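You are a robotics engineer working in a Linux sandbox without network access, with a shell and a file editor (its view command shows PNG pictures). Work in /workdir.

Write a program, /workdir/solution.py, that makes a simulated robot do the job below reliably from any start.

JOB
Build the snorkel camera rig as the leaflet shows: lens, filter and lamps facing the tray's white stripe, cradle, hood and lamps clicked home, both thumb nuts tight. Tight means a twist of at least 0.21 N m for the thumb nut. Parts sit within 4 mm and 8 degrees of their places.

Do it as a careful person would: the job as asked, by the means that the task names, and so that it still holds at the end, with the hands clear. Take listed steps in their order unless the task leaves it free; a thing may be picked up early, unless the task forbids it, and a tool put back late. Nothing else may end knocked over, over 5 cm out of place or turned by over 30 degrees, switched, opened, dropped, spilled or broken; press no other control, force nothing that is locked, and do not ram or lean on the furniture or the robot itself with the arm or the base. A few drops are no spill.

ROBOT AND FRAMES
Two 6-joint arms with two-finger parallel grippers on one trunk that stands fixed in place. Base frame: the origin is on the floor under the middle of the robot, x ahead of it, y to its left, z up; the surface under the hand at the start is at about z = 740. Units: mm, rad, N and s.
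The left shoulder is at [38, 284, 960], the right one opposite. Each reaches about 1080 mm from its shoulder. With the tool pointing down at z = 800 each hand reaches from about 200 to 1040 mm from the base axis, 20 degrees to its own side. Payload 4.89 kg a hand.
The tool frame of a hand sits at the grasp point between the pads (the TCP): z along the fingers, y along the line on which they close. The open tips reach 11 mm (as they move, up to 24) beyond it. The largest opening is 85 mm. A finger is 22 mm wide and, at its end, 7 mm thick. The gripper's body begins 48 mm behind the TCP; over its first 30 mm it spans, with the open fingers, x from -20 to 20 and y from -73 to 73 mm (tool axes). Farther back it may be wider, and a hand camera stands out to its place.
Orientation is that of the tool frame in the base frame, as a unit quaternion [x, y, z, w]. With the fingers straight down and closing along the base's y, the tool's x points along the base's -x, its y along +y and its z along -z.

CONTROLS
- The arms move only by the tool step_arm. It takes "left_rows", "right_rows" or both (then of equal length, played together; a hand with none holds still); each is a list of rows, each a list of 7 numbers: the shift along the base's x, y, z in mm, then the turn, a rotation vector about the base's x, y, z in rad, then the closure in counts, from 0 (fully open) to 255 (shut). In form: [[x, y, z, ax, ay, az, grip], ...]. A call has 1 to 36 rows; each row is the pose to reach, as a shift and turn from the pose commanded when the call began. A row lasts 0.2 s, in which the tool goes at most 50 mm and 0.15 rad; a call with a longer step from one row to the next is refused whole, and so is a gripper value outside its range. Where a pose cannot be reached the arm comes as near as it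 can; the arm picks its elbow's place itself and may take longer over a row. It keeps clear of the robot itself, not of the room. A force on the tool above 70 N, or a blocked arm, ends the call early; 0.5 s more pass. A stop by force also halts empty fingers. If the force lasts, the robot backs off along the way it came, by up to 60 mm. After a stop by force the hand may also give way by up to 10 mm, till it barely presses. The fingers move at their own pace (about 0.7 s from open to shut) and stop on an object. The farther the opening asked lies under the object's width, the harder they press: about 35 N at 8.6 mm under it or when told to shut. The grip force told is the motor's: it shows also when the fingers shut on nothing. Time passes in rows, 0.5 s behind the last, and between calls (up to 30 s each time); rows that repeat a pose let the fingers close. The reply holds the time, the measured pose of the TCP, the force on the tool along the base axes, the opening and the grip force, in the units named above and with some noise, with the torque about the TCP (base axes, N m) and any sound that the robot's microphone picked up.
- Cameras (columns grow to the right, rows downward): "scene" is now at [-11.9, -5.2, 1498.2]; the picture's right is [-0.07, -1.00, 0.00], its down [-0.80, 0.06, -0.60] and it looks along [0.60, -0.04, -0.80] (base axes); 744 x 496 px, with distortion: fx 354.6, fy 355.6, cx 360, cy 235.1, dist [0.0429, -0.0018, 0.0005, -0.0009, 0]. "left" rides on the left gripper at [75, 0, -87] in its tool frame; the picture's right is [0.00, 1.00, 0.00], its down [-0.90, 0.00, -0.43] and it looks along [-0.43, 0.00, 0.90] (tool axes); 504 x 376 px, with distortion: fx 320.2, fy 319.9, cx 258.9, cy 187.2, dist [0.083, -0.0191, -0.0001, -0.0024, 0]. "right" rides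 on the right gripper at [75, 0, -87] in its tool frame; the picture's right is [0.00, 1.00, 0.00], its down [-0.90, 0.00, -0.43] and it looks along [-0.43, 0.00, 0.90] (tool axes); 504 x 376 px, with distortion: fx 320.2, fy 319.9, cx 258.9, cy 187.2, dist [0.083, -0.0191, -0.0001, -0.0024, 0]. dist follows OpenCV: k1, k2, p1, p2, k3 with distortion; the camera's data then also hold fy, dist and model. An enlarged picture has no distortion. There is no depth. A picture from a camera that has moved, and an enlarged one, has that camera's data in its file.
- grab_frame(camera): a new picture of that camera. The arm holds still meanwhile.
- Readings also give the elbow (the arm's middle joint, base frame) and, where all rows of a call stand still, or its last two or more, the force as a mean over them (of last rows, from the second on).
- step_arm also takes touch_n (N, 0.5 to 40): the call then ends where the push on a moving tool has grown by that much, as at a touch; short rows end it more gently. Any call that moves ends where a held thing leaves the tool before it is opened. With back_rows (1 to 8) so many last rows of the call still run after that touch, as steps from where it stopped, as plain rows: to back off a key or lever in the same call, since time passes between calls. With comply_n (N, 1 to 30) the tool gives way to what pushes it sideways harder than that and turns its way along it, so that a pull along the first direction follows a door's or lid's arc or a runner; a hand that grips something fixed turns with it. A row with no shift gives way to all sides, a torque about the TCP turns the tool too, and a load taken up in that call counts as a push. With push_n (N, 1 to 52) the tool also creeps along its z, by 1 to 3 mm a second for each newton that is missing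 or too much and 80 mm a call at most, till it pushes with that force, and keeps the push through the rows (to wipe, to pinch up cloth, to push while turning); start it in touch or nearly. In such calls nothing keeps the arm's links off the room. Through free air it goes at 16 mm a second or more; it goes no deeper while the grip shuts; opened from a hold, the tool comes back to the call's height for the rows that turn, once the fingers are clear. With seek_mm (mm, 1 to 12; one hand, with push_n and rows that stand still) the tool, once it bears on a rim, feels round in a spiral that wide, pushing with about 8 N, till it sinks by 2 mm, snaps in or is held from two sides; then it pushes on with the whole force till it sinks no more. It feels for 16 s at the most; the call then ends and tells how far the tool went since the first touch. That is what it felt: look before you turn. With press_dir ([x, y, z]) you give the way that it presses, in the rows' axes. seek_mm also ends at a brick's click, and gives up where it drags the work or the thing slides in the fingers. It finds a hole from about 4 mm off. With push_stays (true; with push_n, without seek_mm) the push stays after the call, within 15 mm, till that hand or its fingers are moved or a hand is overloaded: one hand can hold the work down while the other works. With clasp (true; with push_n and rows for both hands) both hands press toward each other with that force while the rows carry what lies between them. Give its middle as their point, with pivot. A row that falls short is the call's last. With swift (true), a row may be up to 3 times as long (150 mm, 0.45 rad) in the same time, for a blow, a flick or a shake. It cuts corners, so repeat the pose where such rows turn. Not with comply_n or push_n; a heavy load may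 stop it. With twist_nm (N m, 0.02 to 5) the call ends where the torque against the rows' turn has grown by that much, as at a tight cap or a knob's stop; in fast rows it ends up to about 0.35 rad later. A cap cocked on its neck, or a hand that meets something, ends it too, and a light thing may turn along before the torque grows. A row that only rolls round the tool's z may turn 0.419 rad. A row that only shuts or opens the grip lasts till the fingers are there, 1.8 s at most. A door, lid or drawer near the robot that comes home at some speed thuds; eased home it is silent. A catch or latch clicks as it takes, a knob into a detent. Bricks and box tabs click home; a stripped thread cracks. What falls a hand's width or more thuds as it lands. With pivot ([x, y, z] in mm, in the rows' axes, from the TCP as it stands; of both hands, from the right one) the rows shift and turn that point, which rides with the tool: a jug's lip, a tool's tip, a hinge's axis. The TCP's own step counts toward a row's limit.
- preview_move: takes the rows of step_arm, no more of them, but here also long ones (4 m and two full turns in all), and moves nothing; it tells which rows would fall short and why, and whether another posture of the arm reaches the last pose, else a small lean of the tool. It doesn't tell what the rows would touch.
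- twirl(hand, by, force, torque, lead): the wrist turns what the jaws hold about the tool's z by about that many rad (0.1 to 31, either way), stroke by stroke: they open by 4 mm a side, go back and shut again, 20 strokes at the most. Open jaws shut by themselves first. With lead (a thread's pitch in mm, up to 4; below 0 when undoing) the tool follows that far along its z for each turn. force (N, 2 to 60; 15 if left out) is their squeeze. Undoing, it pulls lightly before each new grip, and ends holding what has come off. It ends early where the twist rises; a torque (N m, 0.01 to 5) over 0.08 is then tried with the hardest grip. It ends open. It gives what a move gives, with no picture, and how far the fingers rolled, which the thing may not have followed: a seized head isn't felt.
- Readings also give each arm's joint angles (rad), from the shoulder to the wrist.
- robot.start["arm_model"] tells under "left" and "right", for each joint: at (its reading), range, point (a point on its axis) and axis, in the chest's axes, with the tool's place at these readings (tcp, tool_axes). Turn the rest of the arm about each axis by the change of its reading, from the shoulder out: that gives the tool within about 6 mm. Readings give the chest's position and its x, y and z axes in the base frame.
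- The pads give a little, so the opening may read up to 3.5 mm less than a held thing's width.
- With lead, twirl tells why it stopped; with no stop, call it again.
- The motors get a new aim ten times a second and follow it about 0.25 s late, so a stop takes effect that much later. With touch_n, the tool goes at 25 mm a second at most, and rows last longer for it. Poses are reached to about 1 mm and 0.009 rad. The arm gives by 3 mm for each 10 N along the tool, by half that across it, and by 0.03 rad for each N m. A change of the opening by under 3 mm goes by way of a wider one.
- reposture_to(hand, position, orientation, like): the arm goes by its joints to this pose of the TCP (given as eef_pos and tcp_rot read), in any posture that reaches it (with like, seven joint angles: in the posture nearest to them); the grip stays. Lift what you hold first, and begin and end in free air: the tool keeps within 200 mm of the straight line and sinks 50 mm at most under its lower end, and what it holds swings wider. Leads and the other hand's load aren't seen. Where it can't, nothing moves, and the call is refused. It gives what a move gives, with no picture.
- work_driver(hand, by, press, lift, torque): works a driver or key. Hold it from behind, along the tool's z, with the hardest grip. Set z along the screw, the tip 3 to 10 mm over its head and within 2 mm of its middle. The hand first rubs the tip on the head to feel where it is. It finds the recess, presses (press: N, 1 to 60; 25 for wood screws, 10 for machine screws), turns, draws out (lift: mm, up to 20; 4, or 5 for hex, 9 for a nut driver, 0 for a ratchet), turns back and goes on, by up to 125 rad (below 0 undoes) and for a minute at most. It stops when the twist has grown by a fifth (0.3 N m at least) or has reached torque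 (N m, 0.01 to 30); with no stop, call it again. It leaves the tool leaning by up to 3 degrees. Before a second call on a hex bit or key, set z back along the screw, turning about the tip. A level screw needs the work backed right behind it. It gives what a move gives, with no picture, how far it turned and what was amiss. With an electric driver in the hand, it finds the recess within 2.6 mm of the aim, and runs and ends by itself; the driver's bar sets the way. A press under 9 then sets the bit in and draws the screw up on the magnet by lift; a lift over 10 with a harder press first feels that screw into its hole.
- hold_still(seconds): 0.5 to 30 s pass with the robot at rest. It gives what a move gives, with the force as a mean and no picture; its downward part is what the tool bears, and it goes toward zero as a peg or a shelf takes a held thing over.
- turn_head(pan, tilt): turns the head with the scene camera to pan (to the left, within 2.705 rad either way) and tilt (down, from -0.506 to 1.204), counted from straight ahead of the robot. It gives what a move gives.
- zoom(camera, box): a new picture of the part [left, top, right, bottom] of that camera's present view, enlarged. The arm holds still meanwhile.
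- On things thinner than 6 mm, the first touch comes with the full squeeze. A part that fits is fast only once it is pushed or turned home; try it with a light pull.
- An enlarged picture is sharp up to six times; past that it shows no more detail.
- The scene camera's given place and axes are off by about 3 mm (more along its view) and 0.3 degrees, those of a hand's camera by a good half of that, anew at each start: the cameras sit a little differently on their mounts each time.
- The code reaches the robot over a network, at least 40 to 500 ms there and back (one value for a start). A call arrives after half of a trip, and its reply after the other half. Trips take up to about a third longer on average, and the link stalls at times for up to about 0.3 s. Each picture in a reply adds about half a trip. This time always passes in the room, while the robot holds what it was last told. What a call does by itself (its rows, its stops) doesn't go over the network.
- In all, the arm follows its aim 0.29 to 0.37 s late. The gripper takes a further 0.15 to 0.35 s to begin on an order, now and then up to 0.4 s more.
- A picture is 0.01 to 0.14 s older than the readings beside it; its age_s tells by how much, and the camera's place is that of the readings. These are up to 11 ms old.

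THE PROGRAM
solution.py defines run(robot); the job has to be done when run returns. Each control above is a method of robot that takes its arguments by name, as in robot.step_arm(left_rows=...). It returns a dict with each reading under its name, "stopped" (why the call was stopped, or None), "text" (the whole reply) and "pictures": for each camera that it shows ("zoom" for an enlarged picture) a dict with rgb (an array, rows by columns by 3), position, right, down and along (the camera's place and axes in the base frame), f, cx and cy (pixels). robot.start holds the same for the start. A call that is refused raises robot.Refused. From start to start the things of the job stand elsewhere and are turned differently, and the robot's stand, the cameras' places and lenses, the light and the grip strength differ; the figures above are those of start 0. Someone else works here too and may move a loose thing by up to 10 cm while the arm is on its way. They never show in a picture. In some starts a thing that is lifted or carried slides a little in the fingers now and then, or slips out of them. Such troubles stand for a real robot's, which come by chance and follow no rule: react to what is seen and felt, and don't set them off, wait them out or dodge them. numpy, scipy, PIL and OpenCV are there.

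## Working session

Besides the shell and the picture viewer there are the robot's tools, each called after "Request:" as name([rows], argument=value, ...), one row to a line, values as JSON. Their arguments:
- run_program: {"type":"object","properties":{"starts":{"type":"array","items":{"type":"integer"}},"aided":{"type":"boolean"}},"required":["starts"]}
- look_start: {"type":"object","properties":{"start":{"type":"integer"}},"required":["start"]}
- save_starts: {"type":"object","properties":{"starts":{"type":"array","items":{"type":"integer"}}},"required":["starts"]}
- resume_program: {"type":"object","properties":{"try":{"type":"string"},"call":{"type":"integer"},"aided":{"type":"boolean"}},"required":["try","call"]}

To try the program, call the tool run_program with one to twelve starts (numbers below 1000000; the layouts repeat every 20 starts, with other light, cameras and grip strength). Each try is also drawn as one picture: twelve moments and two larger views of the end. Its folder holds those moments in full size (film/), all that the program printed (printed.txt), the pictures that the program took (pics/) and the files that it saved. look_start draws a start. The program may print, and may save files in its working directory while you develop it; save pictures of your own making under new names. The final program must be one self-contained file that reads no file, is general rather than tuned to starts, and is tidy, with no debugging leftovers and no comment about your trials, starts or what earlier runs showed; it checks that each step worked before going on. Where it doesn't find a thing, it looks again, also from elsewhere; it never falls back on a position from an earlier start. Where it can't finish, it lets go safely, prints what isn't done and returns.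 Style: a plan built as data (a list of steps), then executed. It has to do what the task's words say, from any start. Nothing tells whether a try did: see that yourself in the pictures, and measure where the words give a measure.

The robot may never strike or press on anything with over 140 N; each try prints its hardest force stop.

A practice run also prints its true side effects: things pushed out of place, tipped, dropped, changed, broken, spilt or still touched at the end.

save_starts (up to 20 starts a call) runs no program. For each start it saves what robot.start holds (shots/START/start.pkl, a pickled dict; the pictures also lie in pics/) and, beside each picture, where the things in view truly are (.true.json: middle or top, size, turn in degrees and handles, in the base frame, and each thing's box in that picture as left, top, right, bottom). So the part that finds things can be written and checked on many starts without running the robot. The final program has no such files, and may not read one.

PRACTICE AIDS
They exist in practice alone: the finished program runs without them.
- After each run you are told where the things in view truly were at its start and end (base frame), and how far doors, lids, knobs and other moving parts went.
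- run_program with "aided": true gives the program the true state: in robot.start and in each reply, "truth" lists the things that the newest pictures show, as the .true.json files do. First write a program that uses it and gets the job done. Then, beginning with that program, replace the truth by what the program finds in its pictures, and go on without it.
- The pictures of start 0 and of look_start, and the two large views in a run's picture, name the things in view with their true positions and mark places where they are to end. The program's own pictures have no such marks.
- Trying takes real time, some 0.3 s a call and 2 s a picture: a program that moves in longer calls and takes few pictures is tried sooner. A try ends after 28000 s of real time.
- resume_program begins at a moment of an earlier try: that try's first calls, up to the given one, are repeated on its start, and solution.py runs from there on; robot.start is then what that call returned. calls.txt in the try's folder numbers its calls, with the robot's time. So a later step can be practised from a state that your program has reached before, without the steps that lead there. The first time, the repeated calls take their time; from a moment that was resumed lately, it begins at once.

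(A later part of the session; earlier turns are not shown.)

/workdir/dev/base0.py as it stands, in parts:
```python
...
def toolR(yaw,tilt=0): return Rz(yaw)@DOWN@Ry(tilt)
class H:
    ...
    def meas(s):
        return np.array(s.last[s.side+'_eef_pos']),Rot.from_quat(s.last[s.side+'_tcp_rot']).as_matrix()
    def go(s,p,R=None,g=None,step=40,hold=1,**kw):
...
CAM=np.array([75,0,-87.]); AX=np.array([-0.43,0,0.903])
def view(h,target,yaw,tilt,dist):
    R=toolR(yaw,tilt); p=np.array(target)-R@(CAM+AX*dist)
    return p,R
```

```bash
cd /workdir; cat dev/base0.py > solution.py; cat >> solution.py <<'EOF'
def shot(robot,h,target,size,name,out):
    p,R=h.meas()
    cam=robot.start['pictures'][h.side]
    c=R.T@(np.array(target)-p)-CAM
    x=c[1]; y=c@[-0.903,0,-0.43]; z=c@AX
    u=cam['cx']+cam['f']*x/z; v=cam['cy']+cam['f']*y/z
    hh=max(size*cam['f']/z/2,31.4); hw=hh*504/376
    r=robot.zoom(camera=h.side,box=[int(u-hw),int(v-hh),int(u+hw),int(v+hh)])
    out.append(dict(name=name,side=h.side,pic=r['pictures']['zoom'],p=p,R=R,truth=r.get('truth')))
def orbit(robot,h,name,target,size,out,yaws=(-2.4,-0.8,0.8,2.4),dist=310):
    for yaw,tilt in [(y,-0.35) for y in yaws[:2]]+[(0,0.44)]+[(y,-0.35) for y in yaws[2:]]:
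        p,R=view(h,target,yaw,tilt,dist)
        if abs(getattr(h,'yaw',0)-yaw)>2.5: h.go((p+h.p)/2+[0,0,30],toolR((h.yaw+yaw)/2,0))
        h.go(p,R); h.yaw=yaw
        shot(robot,h,target,size,name,out)
def run(robot):
    L=H(robot,'left'); Rr=H(robot,'right'); out=[]
    Rr.go([450,-550,1050])
    orbit(robot,L,'cradle',[621,223,752],100,out)
    orbit(robot,L,'hood',[435,108,771],115,out,yaws=(2.4,0.8,-0.8,-2.4))
    orbit(robot,L,'stand',[645,392,772],100,out)
    orbit(robot,L,'shoe',[569,10,752],100,out,yaws=(2.4,0.8,-0.8,-2.4),dist=370)
    orbit(robot,L,'post',[569,130,885],70,out,dist=250)
    L.go([600,300,1050],toolR(1.2))
    for yaw,tilt in [(1.2,-.35),(0,-.35),(-1.2,-.35),(0,0.2)]:
        L.go(*view(L,[882,264,761],yaw,tilt,300)); shot(robot,L,[882,264,761],80,'camera',out)
    L.go([450,550,1050],toolR(0))
    for n,t,s in [('weight',[416,-406,746],60),('nut',[461,-189,747],60),('float',[484,-263,754],70),('grip',[772,-408,776],90),('lamp',[751,-238,761],70),('bar',[687,33,745],60),('bar',[695,-207,745],60)]:
        for yaw,tilt in [(-1.2,-.35),(0,0.44),(1.2,-.35)]:
            if n=='bar' and yaw==0: tilt=0
            if n=='bar' and t[1]>0: continue
            Rr.go(*view(Rr,t,yaw,tilt,300)); shot(robot,Rr,t,s,n,out)
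        Rr.go(Rr.p+[0,0,30],toolR(0))
    pickle.dump(out,open('orbit.pkl','wb'))
EOF
```

```text
(no output)
```

Request:
run_program(starts=[0], aided=true)

```text
start 0: the program ran to its end; ended at 185 s after 104 calls; force stops 0; side effects: none; picture: runs/004_start0/film.png
truly, at the start (base frame, mm): camera tray middle [569.0, 10.0, 822.0], turned -90.0 degrees; snorkel camera middle [882.0, 264.0, 761.0], turned -18.0 degrees; anti-fog insert middle [663.0, 387.0, 766.0], turned -107.0 degrees; dive filter middle [626.0, 398.0, 775.0], turned -107.0 degrees; bridge bar middle [691.0, -87.0, 745.0], turned -88.0 degrees; trim weight middle [416.0, -406.0, 746.0], turned -162.0 degrees; hand grip middle [772.0, -408.0, 776.0], turned 144.0 degrees; foam float middle [484.0, -263.0, 754.0], turned -165.0 degrees; trim weight middle [359.0, -12.0, 746.0], turned 68.0 degrees; hand grip middle [546.0, -232.0, 776.0], turned -2.0 degrees; foam float middle [696.0, -317.0, 754.0], turned 93.0 degrees; housing cradle middle [621.0, 223.0, 752.0], turned -148.0 degrees; housing hood middle [435.0, 108.0, 771.0], turned -44.0 degrees; thumb nut middle [461.0, -189.0, 747.0], turned -73.0 degrees; dive lamp middle [751.0, -238.0, 761.0], turned 163.0 degrees; thumb nut middle [613.0, -257.0, 747.0], turned 23.0 degrees
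truly, at the end (base frame, mm): camera tray middle [579.0, 3.0, 822.0], turned -94.0 degrees; snorkel camera middle [882.0, 264.0, 761.0], turned -18.0 degrees; anti-fog insert middle [663.0, 387.0, 766.0], turned -107.0 degrees; dive filter middle [626.0, 398.0, 775.0], turned -107.0 degrees; bridge bar middle [691.0, -87.0, 745.0], turned -88.0 degrees; trim weight middle [416.0, -406.0, 746.0], turned -162.0 degrees; hand grip middle [772.0, -408.0, 776.0], turned 144.0 degrees; foam float middle [484.0, -263.0, 754.0], turned -165.0 degrees; trim weight middle [359.0, -12.0, 746.0], turned 68.0 degrees; hand grip middle [546.0, -232.0, 776.0], turned -2.0 degrees; foam float middle [696.0, -317.0, 754.0], turned 93.0 degrees; housing cradle middle [621.0, 223.0, 752.0], turned -148.0 degrees; housing hood middle [435.0, 108.0, 771.0], turned -44.0 degrees; thumb nut middle [461.0, -189.0, 747.0], turned -73.0 degrees; dive lamp middle [751.0, -238.0, 761.0], turned 163.0 degrees; thumb nut middle [613.0, -257.0, 747.0], turned 23.0 degrees
go [ 419.8 -295.1  901.2] err [ 0.13  1.15 -0.23] [ 0.0032 -0.0064  0.0028] F [-0.3, 0.1, 0.7] w 85.4 None [] clk 128.8 rt 2.5
right go [ 419.8 -295.1  931.2] err [-0.37 -0.25 -0.13] [ 0.    -0.004  0.004] F [0.1, 0.9, -0.4] w 85.4 None [] clk 131.9 rt 2.1
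right go [ 442.8 -156.9  908.2] err [-1.67 -0.05 -0.13] [ 0.0002 -0.0008  0.0005] F [-0.6, 0.0, 0.1] w 85.4 None [] clk 134.8 rt 3.1
right go [ 513.5 -263.   943.4] err [-0.57 -0.6  -0.28] [ 0.0028 -0.0005  0.0035] F [-0.7, 0.5, 0.1] w 85.4 None [] clk 138.3 rt 2.1
right go [ 442.8 -369.1  908.2] err [ 0.03 -0.45  0.67] [ 0.0013 -0.0001  0.0025] F [-0.6, -0.3, 0.2] w 85.4 None [] clk 141.8 rt 2.1
right go [ 442.8 -369.1  938.2] err [-0.27 -1.45  0.87] [ 0.002  0.    -0.002] F [-0.5, 0.1, -0.5] w 85.4 None [] clk 145.0 rt 2.0
right go [ 730.8 -301.9  930.2] err [-0.67 -0.25 -1.93] [-0.0001 -0.0006  0.0021] F [-0.7, 0.6, -0.3] w 85.4 None [] clk 147.8 rt 2.4
right go [ 801.5 -408.   965.4] err [-1.07 -1.5   0.22] [-0.0024 -0.0005 -0.0015] F [0.2, 0.3, 0.1] w 85.4 None [] clk 151.4 rt 2.9
right go [ 730.8 -514.1  930.2] err [-0.97 -0.15 -0.13] [-0.0043  0.0012  0.0013] F [0.1, 0.4, 1.1] w 85.4 None [] clk 155.1 rt 2.6
right go [ 730.8 -514.1  960.2] err [-0.17 -0.75  0.07] [-0.002 -0.002  0.002] F [0.0, -0.1, -0.5] w 85.4 None [] clk 158.2 rt 2.6
right go [ 709.8 -131.9  915.2] err [-0.97 -0.85  0.37] [-0.0009 -0.0024  0.0007] F [-0.3, 0.4, 0.0] w 85.4 None [] clk 161.3 rt 2.4
right go [ 780.5 -238.   950.4] err [-1.37 -0.5   0.52] [0.0004 0.0034 0.002 ] F [0.5, -0.3, 0.0] w 85.4 None [] clk 164.8 rt 2.7
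right go [ 709.8 -344.1  915.2] err [-0.37 -0.95  0.17] [-0.0029  0.0002 -0.0033] F [-0.7, -0.3, -0.2] w 85.4 None [] clk 168.4 rt 2.7
right go [ 709.8 -344.1  945.2] err [ 0.13  0.45 -0.43] [-0.004  0.     0.004] F [-0.4, -1.4, -0.7] w 85.4 None [] clk 171.6 rt 2.4
right go [ 709.8 -344.1  975.2] err [ 1.23 -1.75 -0.63] [-0.004  0.     0.006] F [0.2, -0.1, -0.1] w 85.4 None [] clk 172.8 rt 1.9
right go [ 653.8 -100.9  899.2] err [-0.57 -0.35  0.17] [-0.0013 -0.0001 -0.0025] F [-0.3, -0.8, 0.3] w 85.4 None [] clk 175.7 rt 2.3
right go [ 641.  -207.   928.9] err [-0.2 -0.6  0.2] [0.    0.    0.002] F [0.0, -0.6, 0.3] w 85.4 None [] clk 178.8 rt 1.9
right go [ 653.8 -313.1  899.2] err [-0.67 -0.75 -0.13] [-0.0018 -0.0019 -0.0008] F [-0.7, 0.6, -0.1] w 85.4 None [] clk 182.0 rt 1.8
right go [ 653.8 -313.1  929.2] err [ 0.03 -0.05  0.57] [ 0.002 -0.004  0.   ] F [-0.2, 0.9, 0.3] w 85.4 None [] clk 185.1 rt 2.4
```

```bash
cd /workdir; cat > dev/sheet.py <<'EOF'
import numpy as np
from PIL import Image
def sheet(ims,path,cols=3,gamma=0.7,scale=1):
    h=max(i.shape[0] for i in ims); w=max(i.shape[1] for i in ims)
    rows=(len(ims)+cols-1)//cols
    W=np.zeros((rows*h,cols*w,3),np.uint8)
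    for k,i in enumerate(ims):
        W[k//cols*h:k//cols*h+i.shape[0],k%cols*w:k%cols*w+i.shape[1]]=(255*(i/255.)**gamma).astype(np.uint8)
    im=Image.fromarray(W)
    if scale!=1: im=im.resize((int(im.width*scale),int(im.height*scale)),Image.LANCZOS)
    im.save(path)
EOF
python3 - <<'EOF'
import pickle,sys
sys.path.insert(0,'dev')
from sheet import *
o=pickle.load(open('runs/004_start0/orbit.pkl','rb'))
for i,x in enumerate(o):
    t=[t for t in x['truth'] if 'tray' in t['name']]
    print(i,x['name'],x['pic']['f'],t[0]['centre'] if t else '',end=' | ')
sheet([x['pic']['rgb'] for x in o[0:9]],'pics/a.png')
sheet([x['pic']['rgb'] for x in o[10:19]],'pics/b.png')
sheet([x['pic']['rgb'] for x in o[20:29]],'pics/c.png')
sheet([x['pic']['rgb'] for x in o[29:44]],'pics/d.png',scale=0.8)
EOF
grep -v "None" runs/004_start0/printed.txt
```

```text
0 cradle 1172.2 [569.0, 10.0, 822.0] | 1 cradle 1159.8 [569.0, 10.0, 822.0] | 2 cradle 1171.3 [569.0, 10.0, 822.0] | 3 cradle 1171.3 [569.0, 10.0, 822.0] | 4 cradle 1171.3 [579.0, 3.0, 822.0] | 5 hood 1014.6 [579.0, 3.0, 822.0] | 6 hood 1014.6 [579.0, 3.0, 822.0] | 7 hood 1014.6 [579.0, 3.0, 822.0] | 8 hood 1014.6 [579.0, 3.0, 822.0] | 9 hood 1020.2 [579.0, 3.0, 822.0] | 10 stand 1165.7 [579.0, 3.0, 822.0] | 11 stand 1165.7 [579.0, 3.0, 822.0] | 12 stand 1171.3 [579.0, 3.0, 822.0] | 13 stand 1165.0 [579.0, 3.0, 822.0] | 14 stand 1159.8 [579.0, 3.0, 822.0] | 15 shoe 1338.2 [579.0, 3.0, 822.0] | 16 shoe 1326.8 [579.0, 3.0, 822.0] | 17 shoe 1370.5 [579.0, 3.0, 822.0] | 18 shoe 1437.1 [579.0, 3.0, 822.0] | 19 shoe 1435.8 [579.0, 3.0, 822.0] | 20 post 1404.3 [579.0, 3.0, 822.0] | 21 post 1404.3 [579.0, 3.0, 822.0] | 22 post 1325.7 [579.0, 3.0, 822.0] | 23 post 1258.5 [579.0, 3.0, 822.0] | 24 post 1271.0 [579.0, 3.0, 822.0] | 25 camera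 1297.7 [579.0, 3.0, 822.0] | 26 camera 1401.8 [579.0, 3.0, 822.0] | 27 camera 1491.4 [579.0, 3.0, 822.0] | 28 camera 1385.4 [579.0, 3.0, 822.0] | 29 weight 1883.9 [579.0, 3.0, 822.0] | 30 weight 1883.9 [579.0, 3.0, 822.0] | 31 weight 1878.7 [579.0, 3.0, 822.0] | 32 nut 1901.2 [579.0, 3.0, 822.0] | 33 nut 1878.7 [579.0, 3.0, 822.0] | 34 nut 1858.3 [579.0, 3.0, 822.0] | 35 float 1606.6 [579.0, 3.0, 822.0] | 36 float 1601.3 [579.0, 3.0, 822.0] | 37 float 1617.7 [579.0, 3.0, 822.0] | 38 grip 1255.1 [579.0, 3.0, 822.0] | 39 grip 1255.1 [579.0, 3.0, 822.0] | 40 grip 1255.9 [579.0, 3.0, 822.0] | 41 lamp 1608.3 [579.0, 3.0, 822.0] | 42 lamp 1617.7 [579.0, 3.0, 822.0] | 43 lamp 1617.7 [579.0, 3.0, 822.0] | 44 bar 1883.9 [579.0, 3.0, 822.0] | 45 bar 1878.7 [579.0, 3.0, 822.0] | 46 bar 1883.9 [579.0, 3.0, 822.0] | 
```

View /workdir/pics/a.png

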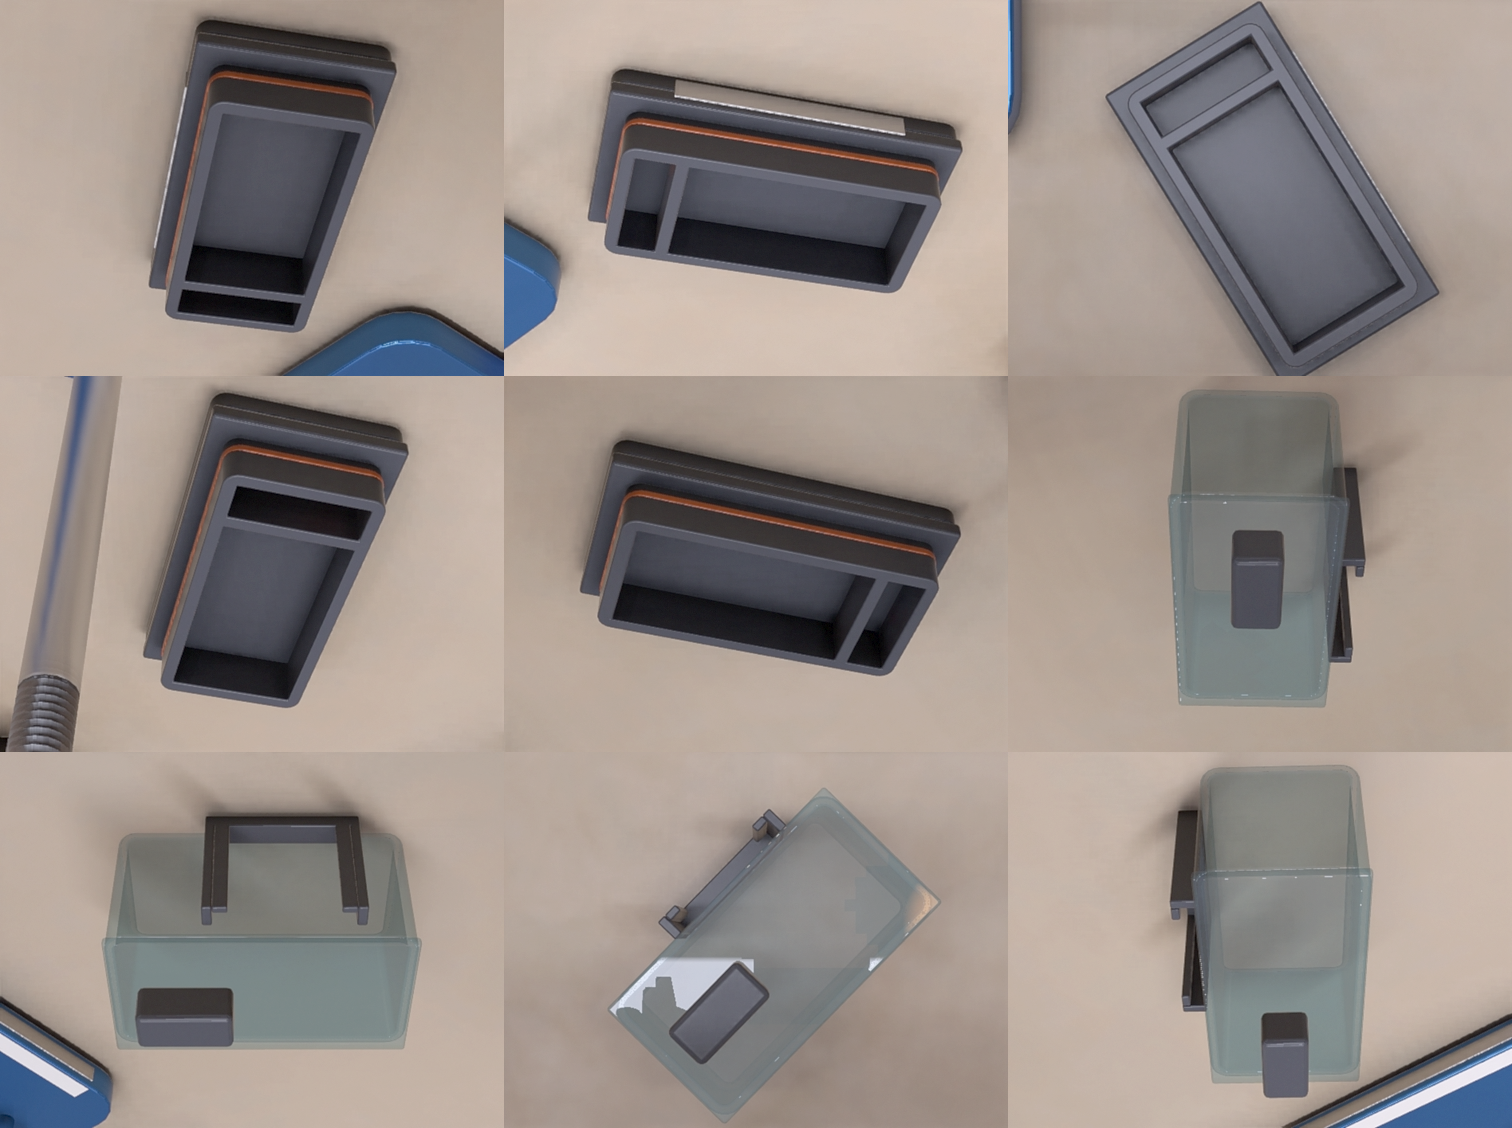

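View /workdir/pics/b.png

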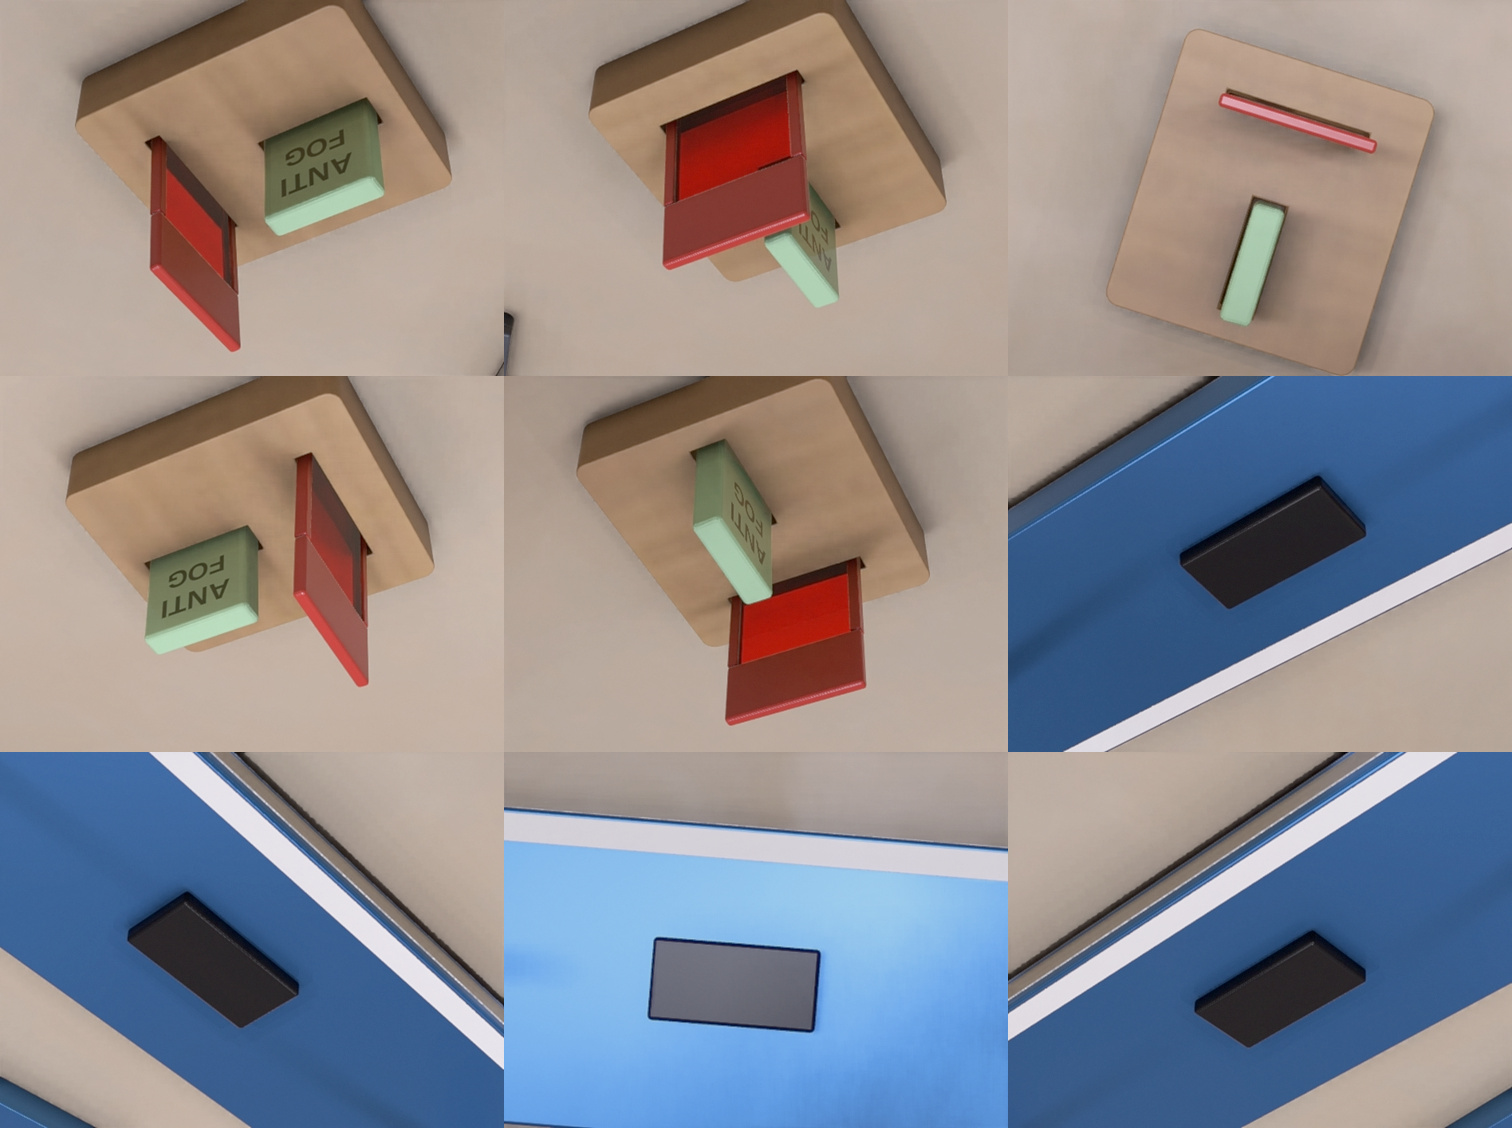

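View /workdir/pics/c.png

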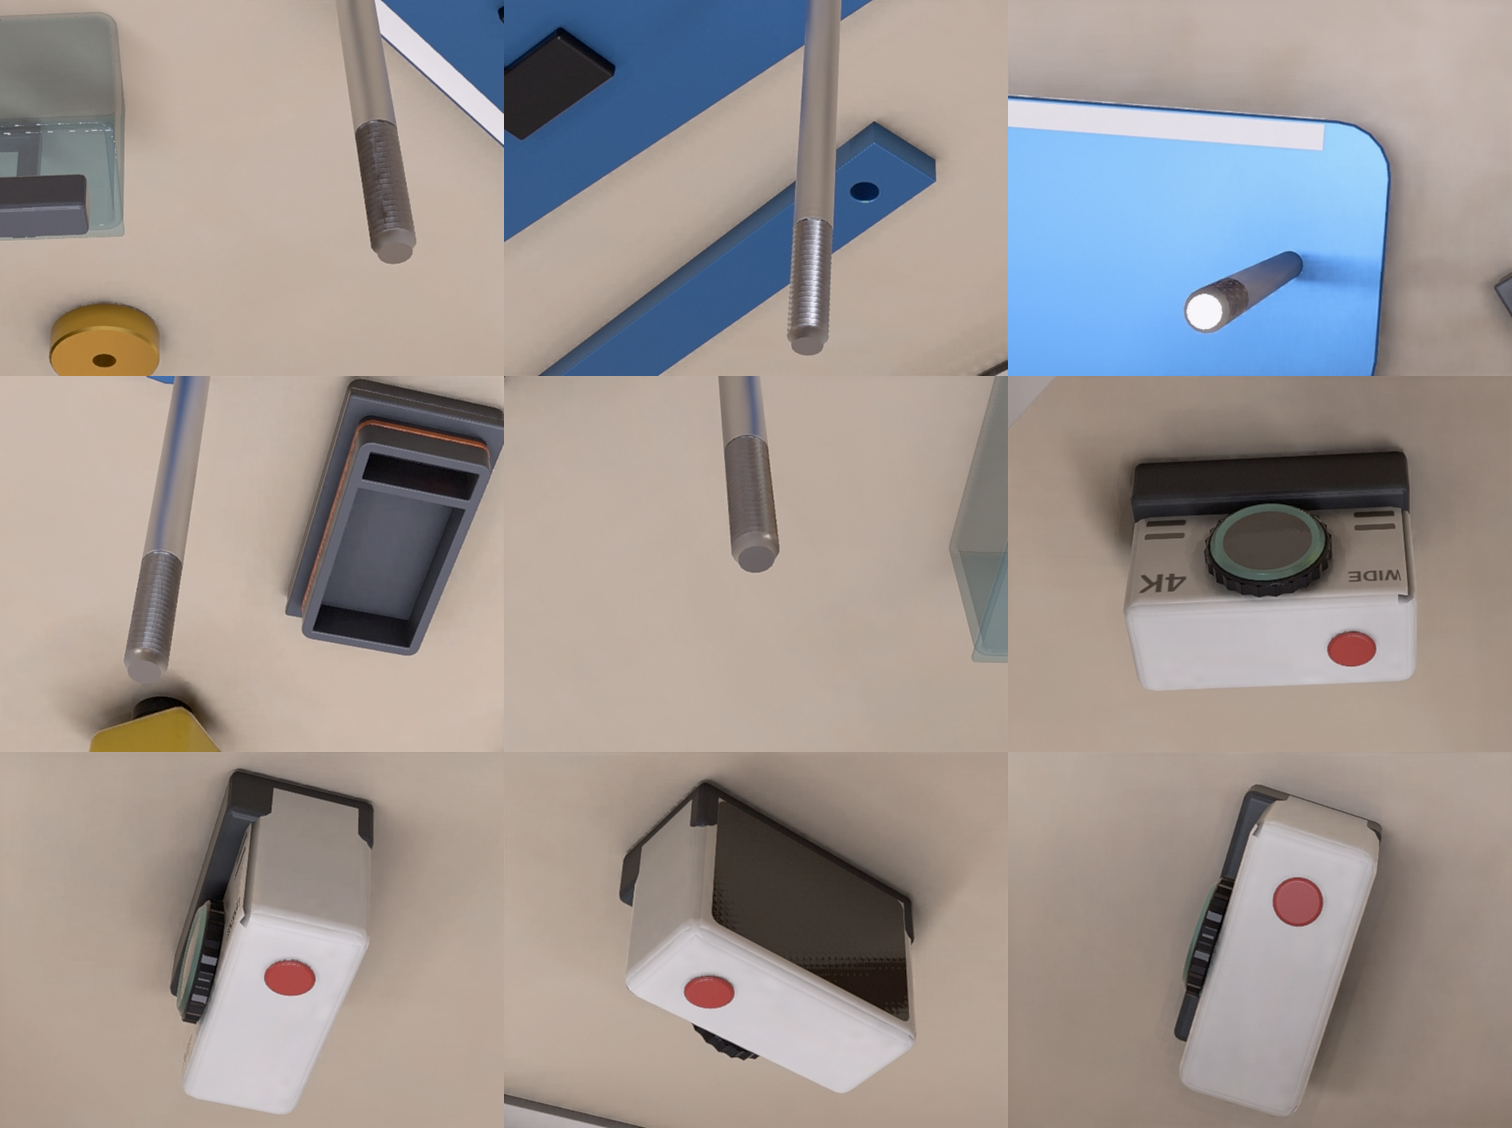

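View /workdir/pics/d.png

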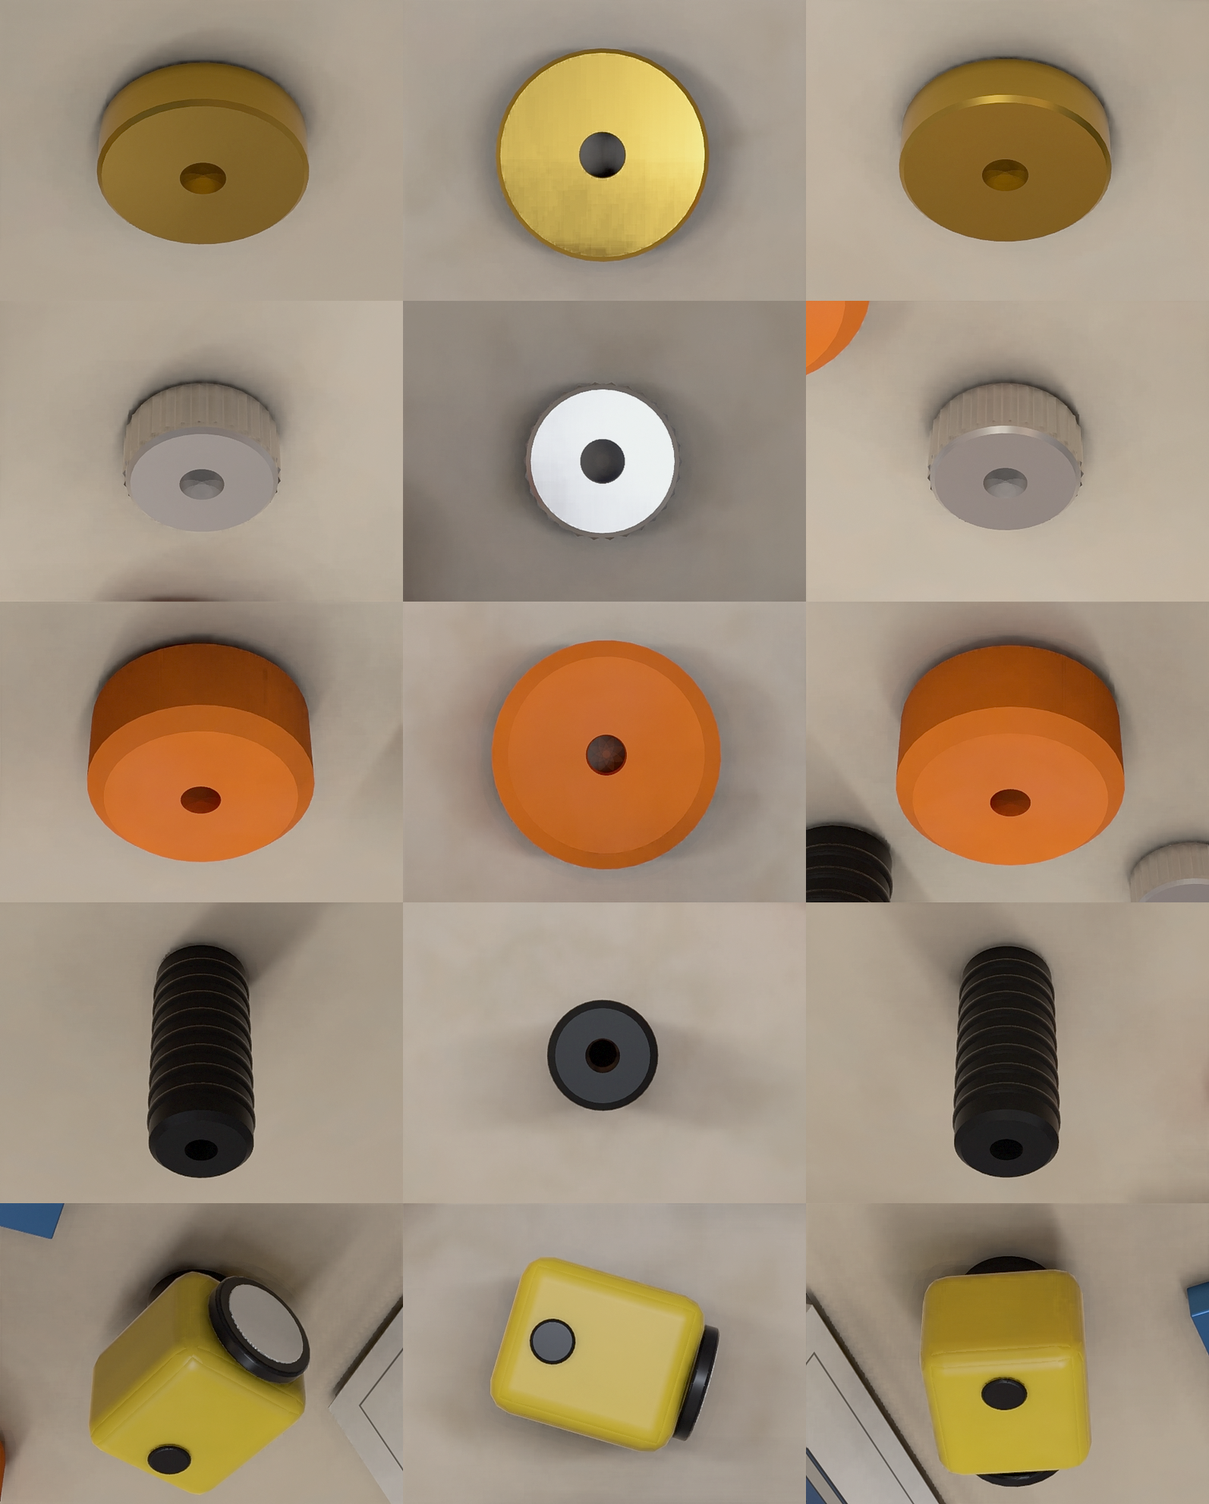

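```bash
cd /workdir; python3 - <<'EOF'
import pickle,numpy as np
from scipy.spatial.transform import Rotation as Rot
np.set_printoptions(suppress=True,precision=2,linewidth=200)
for s in range(0,20,4):
    st=pickle.load(open(f'shots/{s}/start.pkl','rb'))
    for h in('left','right'):
        p=st['pictures'][h]; R=Rot.from_quat(st[h+'_tcp_rot']).as_matrix()
        print(s,h,R.T@(p['position']-st[h+'_eef_pos']),(R.T@p['along']*100),(R.T@p['right']*100),p['f'],p['cx'],p['cy'],p['rgb'].shape,st['pictures']['scene']['f'],st['pictures']['scene']['position'])
o=pickle.load(open('runs/004_start0/orbit.pkl','rb'))
M=np.array([x['R'].T@(x['pic']['position']-x['p']) for x in o]); print(M[:29].mean(0),M[:29].std(0),M[29:].mean(0),M[29:].std(0))
def ray(i,base,uv):
    k=i-base; p=o[i]['pic']; u=uv[0]-k%3*504; v=uv[1]-k//3*376
    d=p['right']*(u-p['cx'])/p['f']+p['down']*(v-p['cy'])/p['f']+p['along']; return p['position'],d/np.linalg.norm(d)
def tri(base,*obs):
    A=np.zeros((3,3));b=np.zeros(3)
    for i,uv in obs:
        c,d=ray(i,base,uv); P=np.eye(3)-np.outer(d,d); A+=P;b+=P@c
    return np.linalg.solve(A,b)
def loc(p,c,yaw): return Rot.from_rotvec([0,0,np.radians(yaw)]).as_matrix().T@(p-c)
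def onz(i,base,uv,z):
    c,d=ray(i,base,uv); return c+d*(z-c[2])/d[2]
def T(n,c,yaw,base,*obs): print(n,loc(tri(base,*obs),np.array([*c,740]),yaw))
c=(621,223);y=-148
T('pocket',c,y,0,(0,(186,282)),(1,(686,166)),(2,(1280,81)),(3,(353,549)))
T('pocket',c,y,0,(0,(219,111)),(1,(923,204)),(2,(1401,283)),(3,(290,700)))
T('pocket',c,y,0,(0,(362,132)),(1,(889,286)),(2,(1293,353)),(3,(173,680)))
T('slot',c,y,0,(0,(178,310)),(1,(633,158)),(2,(1253,37)),(3,(368,511)))
T('slot',c,y,0,(1,(672,164)),(2,(1273,69)),(3,(357,538)))
T('flange',c,y,0,(0,(150,287)),(1,(609,88)),(2,(1260,2)),(3,(408,451)))
T('flange',c,y,0,(0,(193,43)),(1,(962,146)),(2,(1440,293)))
T('floor',c,y,0,(1,(885,248)),(0,(331,117)))
T('floor',c,y,0,(3,(290,666)),(4,(632,531)))
c=(435,108);y=-44
T('lid',c,y,0,(5,(1168,495)),(6,(117,1049)),(7,(724,1124)))
T('lid',c,y,0,(5,(1349,497)),(6,(101,939)),(7,(607,1010)),(8,(1155,1083)))
T('lid',c,y,0,(5,(1327,707)),(6,(422,939)),(7,(824,787)),(8,(1196,870)))
T('knob',c,y,0,(5,(1231,561)),(6,(136,1046)),(7,(703,1064)),(8,(1307,1097)))
T('knob',c,y,0,(5,(1281,628)),(6,(233,1015)),(7,(738,961)),(8,(1262,1040)))
T('rail',c,y,0,(5,(1363,576)),(6,(201,924)),(7,(669,931)))
T('railtip',c,y,0,(6,(227,908)),(7,(676,906)))
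T('railfront',c,y,0,(6,(202,908)),(7,(659,920)),(5,(1365,563)))
T('rail2front',c,y,0,(6,(369,908)),(7,(769,810)),(8,(1171,904)))
T('rail2tip',c,y,0,(6,(343,908)),(7,(752,827)))
T('railbot',c,y,0,(6,(206,817)),(5,(1356,468)))
T('rail2bot',c,y,0,(6,(358,817)),(8,(1179,811)))
T('ledge',c,y,0,(6,(230,825)),(7,(683,905)))
c=(663,387);y=-107
T('stand',c,y,10,(10,(75,127)),(11,(833,12)),(12,(1437,104)))
print([loc(onz(12,10,uv,756),np.array([*c,740]),y) for uv in [(1192,25),(1438,102),(1355,380),(1103,298),(1253,196),(1288,206),(1228,89),(1371,134)]])
T('slot',c,y,10,(10,(260,143)),(12,(1288,206)),(14,(724,441)))
T('filt',c,y,10,(10,(152,213)),(11,(806,156)))
EOF
```

```text
0 left [ 74.7  -0.5 -87.5] [-42.99   0.1   90.29] [  0.12 100.    -0.06] 320.2 258.9 187.2 (376, 504, 3) 354.6 [ -11.9   -5.2 1498.2]
0 right [ 75.9   0.2 -88.3] [-43.01   0.13  90.27] [  0.13 100.    -0.08] 320.2 258.9 187.2 (376, 504, 3) 354.6 [ -11.9   -5.2 1498.2]
4 left [ 75.8   0.2 -87.3] [-42.98  -0.01  90.3 ] [  0.11 100.     0.06] 320.2 258.9 187.2 (376, 504, 3) 292.6 [  -5.4    1.1 1507.7]
4 right [ 74.5   0.2 -88.5] [-42.98   0.02  90.29] [  0.14 100.     0.04] 320.2 258.9 187.2 (376, 504, 3) 292.6 [  -5.4    1.1 1507.7]
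8 left [ 74.9  -0.4 -87.5] [-43.01   0.04  90.28] [ -0.09 100.    -0.08] 320.2 258.9 187.2 (376, 504, 3) 338.6 [  -1.1    7.3 1516.8]
8 right [ 75.3   0.1 -88. ] [-43.     0.02  90.28] [ -0.12 100.    -0.07] 320.2 258.9 187.2 (376, 504, 3) 338.6 [  -1.1    7.3 1516.8]
12 left [ 74.9  -0.1 -87.3] [-43.03  -0.1   90.27] [  0.01 100.     0.12] 320.2 258.9 187.2 (376, 504, 3) 370.6 [  -9.9   -5.2 1501.1]
12 right [ 75.5   0.5 -88.1] [-43.02  -0.08  90.27] [  0.03 100.     0.11] 320.2 258.9 187.2 (376, 504, 3) 370.6 [  -9.9   -5.2 1501.1]
16 left [ 75.4   -0.25 -87.4 ] [-43.06  -0.04  90.25] [ -0.17 100.    -0.04] 320.2 258.9 187.2 (376, 504, 3) 312.2 [ -11.3  -14.4 1500.7]
16 right [ 75.7    0.77 -88.3 ] [-43.11  -0.06  90.23] [ -0.18 100.    -0.02] 320.2 258.9 187.2 (376, 504, 3) 312.2 [ -11.3  -14.4 1500.7]
[ 74.99  -0.15 -87.46] [0.42 0.5  0.22] [ 75.12   0.19 -88.31] [0.6  0.52 0.28]
pocket [ 22.27 -16.68  25.9 ]
pocket [-38.6  -16.73  25.92]
pocket [-39.17  16.66  25.86]
slot [ 35.26 -16.72  25.62]
slot [ 25.57 -17.99  25.25]
flange [ 43.85 -24.6   11.09]
flange [-48.06 -24.05  12.37]
floor [-37.13  12.08  18.65]
floor [-36.16 -13.74   5.96]
lid [44.04 27.75 49.65]
lid [ 43.57 -24.38  51.1 ]
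lid [-45.84 -18.61  49.45]
knob [34.83 11.29 63.38]
knob [ 7.35 -1.93 62.74]
rail [ 15.3  -24.58  48.7 ]
railtip [  8.47 -24.03  41.32]
railfront [ 15.27 -27.15  44.17]
rail2front [-30.48 -24.43  44.08]
rail2tip [-24.09 -24.18  41.56]
railbot [ 15.52 -28.85   4.15]
rail2bot [-31.05 -24.97   3.77]
ledge [  7.99 -25.36   5.81]
stand [-37.26 -53.14  21.79]
[array([ 32.76, -55.87,  16.  ]), array([-38.99, -55.67,  16.  ]), array([-39.89,  25.18,  16.  ]), array([34.  , 24.12, 16.  ]), array([  2.47, -15.42,  16.  ]), array([ -7.67, -15.65,  16.  ]), array([ 17.93, -41.82,  16.  ]), array([-23.81, -41.64,  16.  ])]
slot [ -2.12 -11.54   4.64]
filt [-20.66 -35.72  47.66]
```

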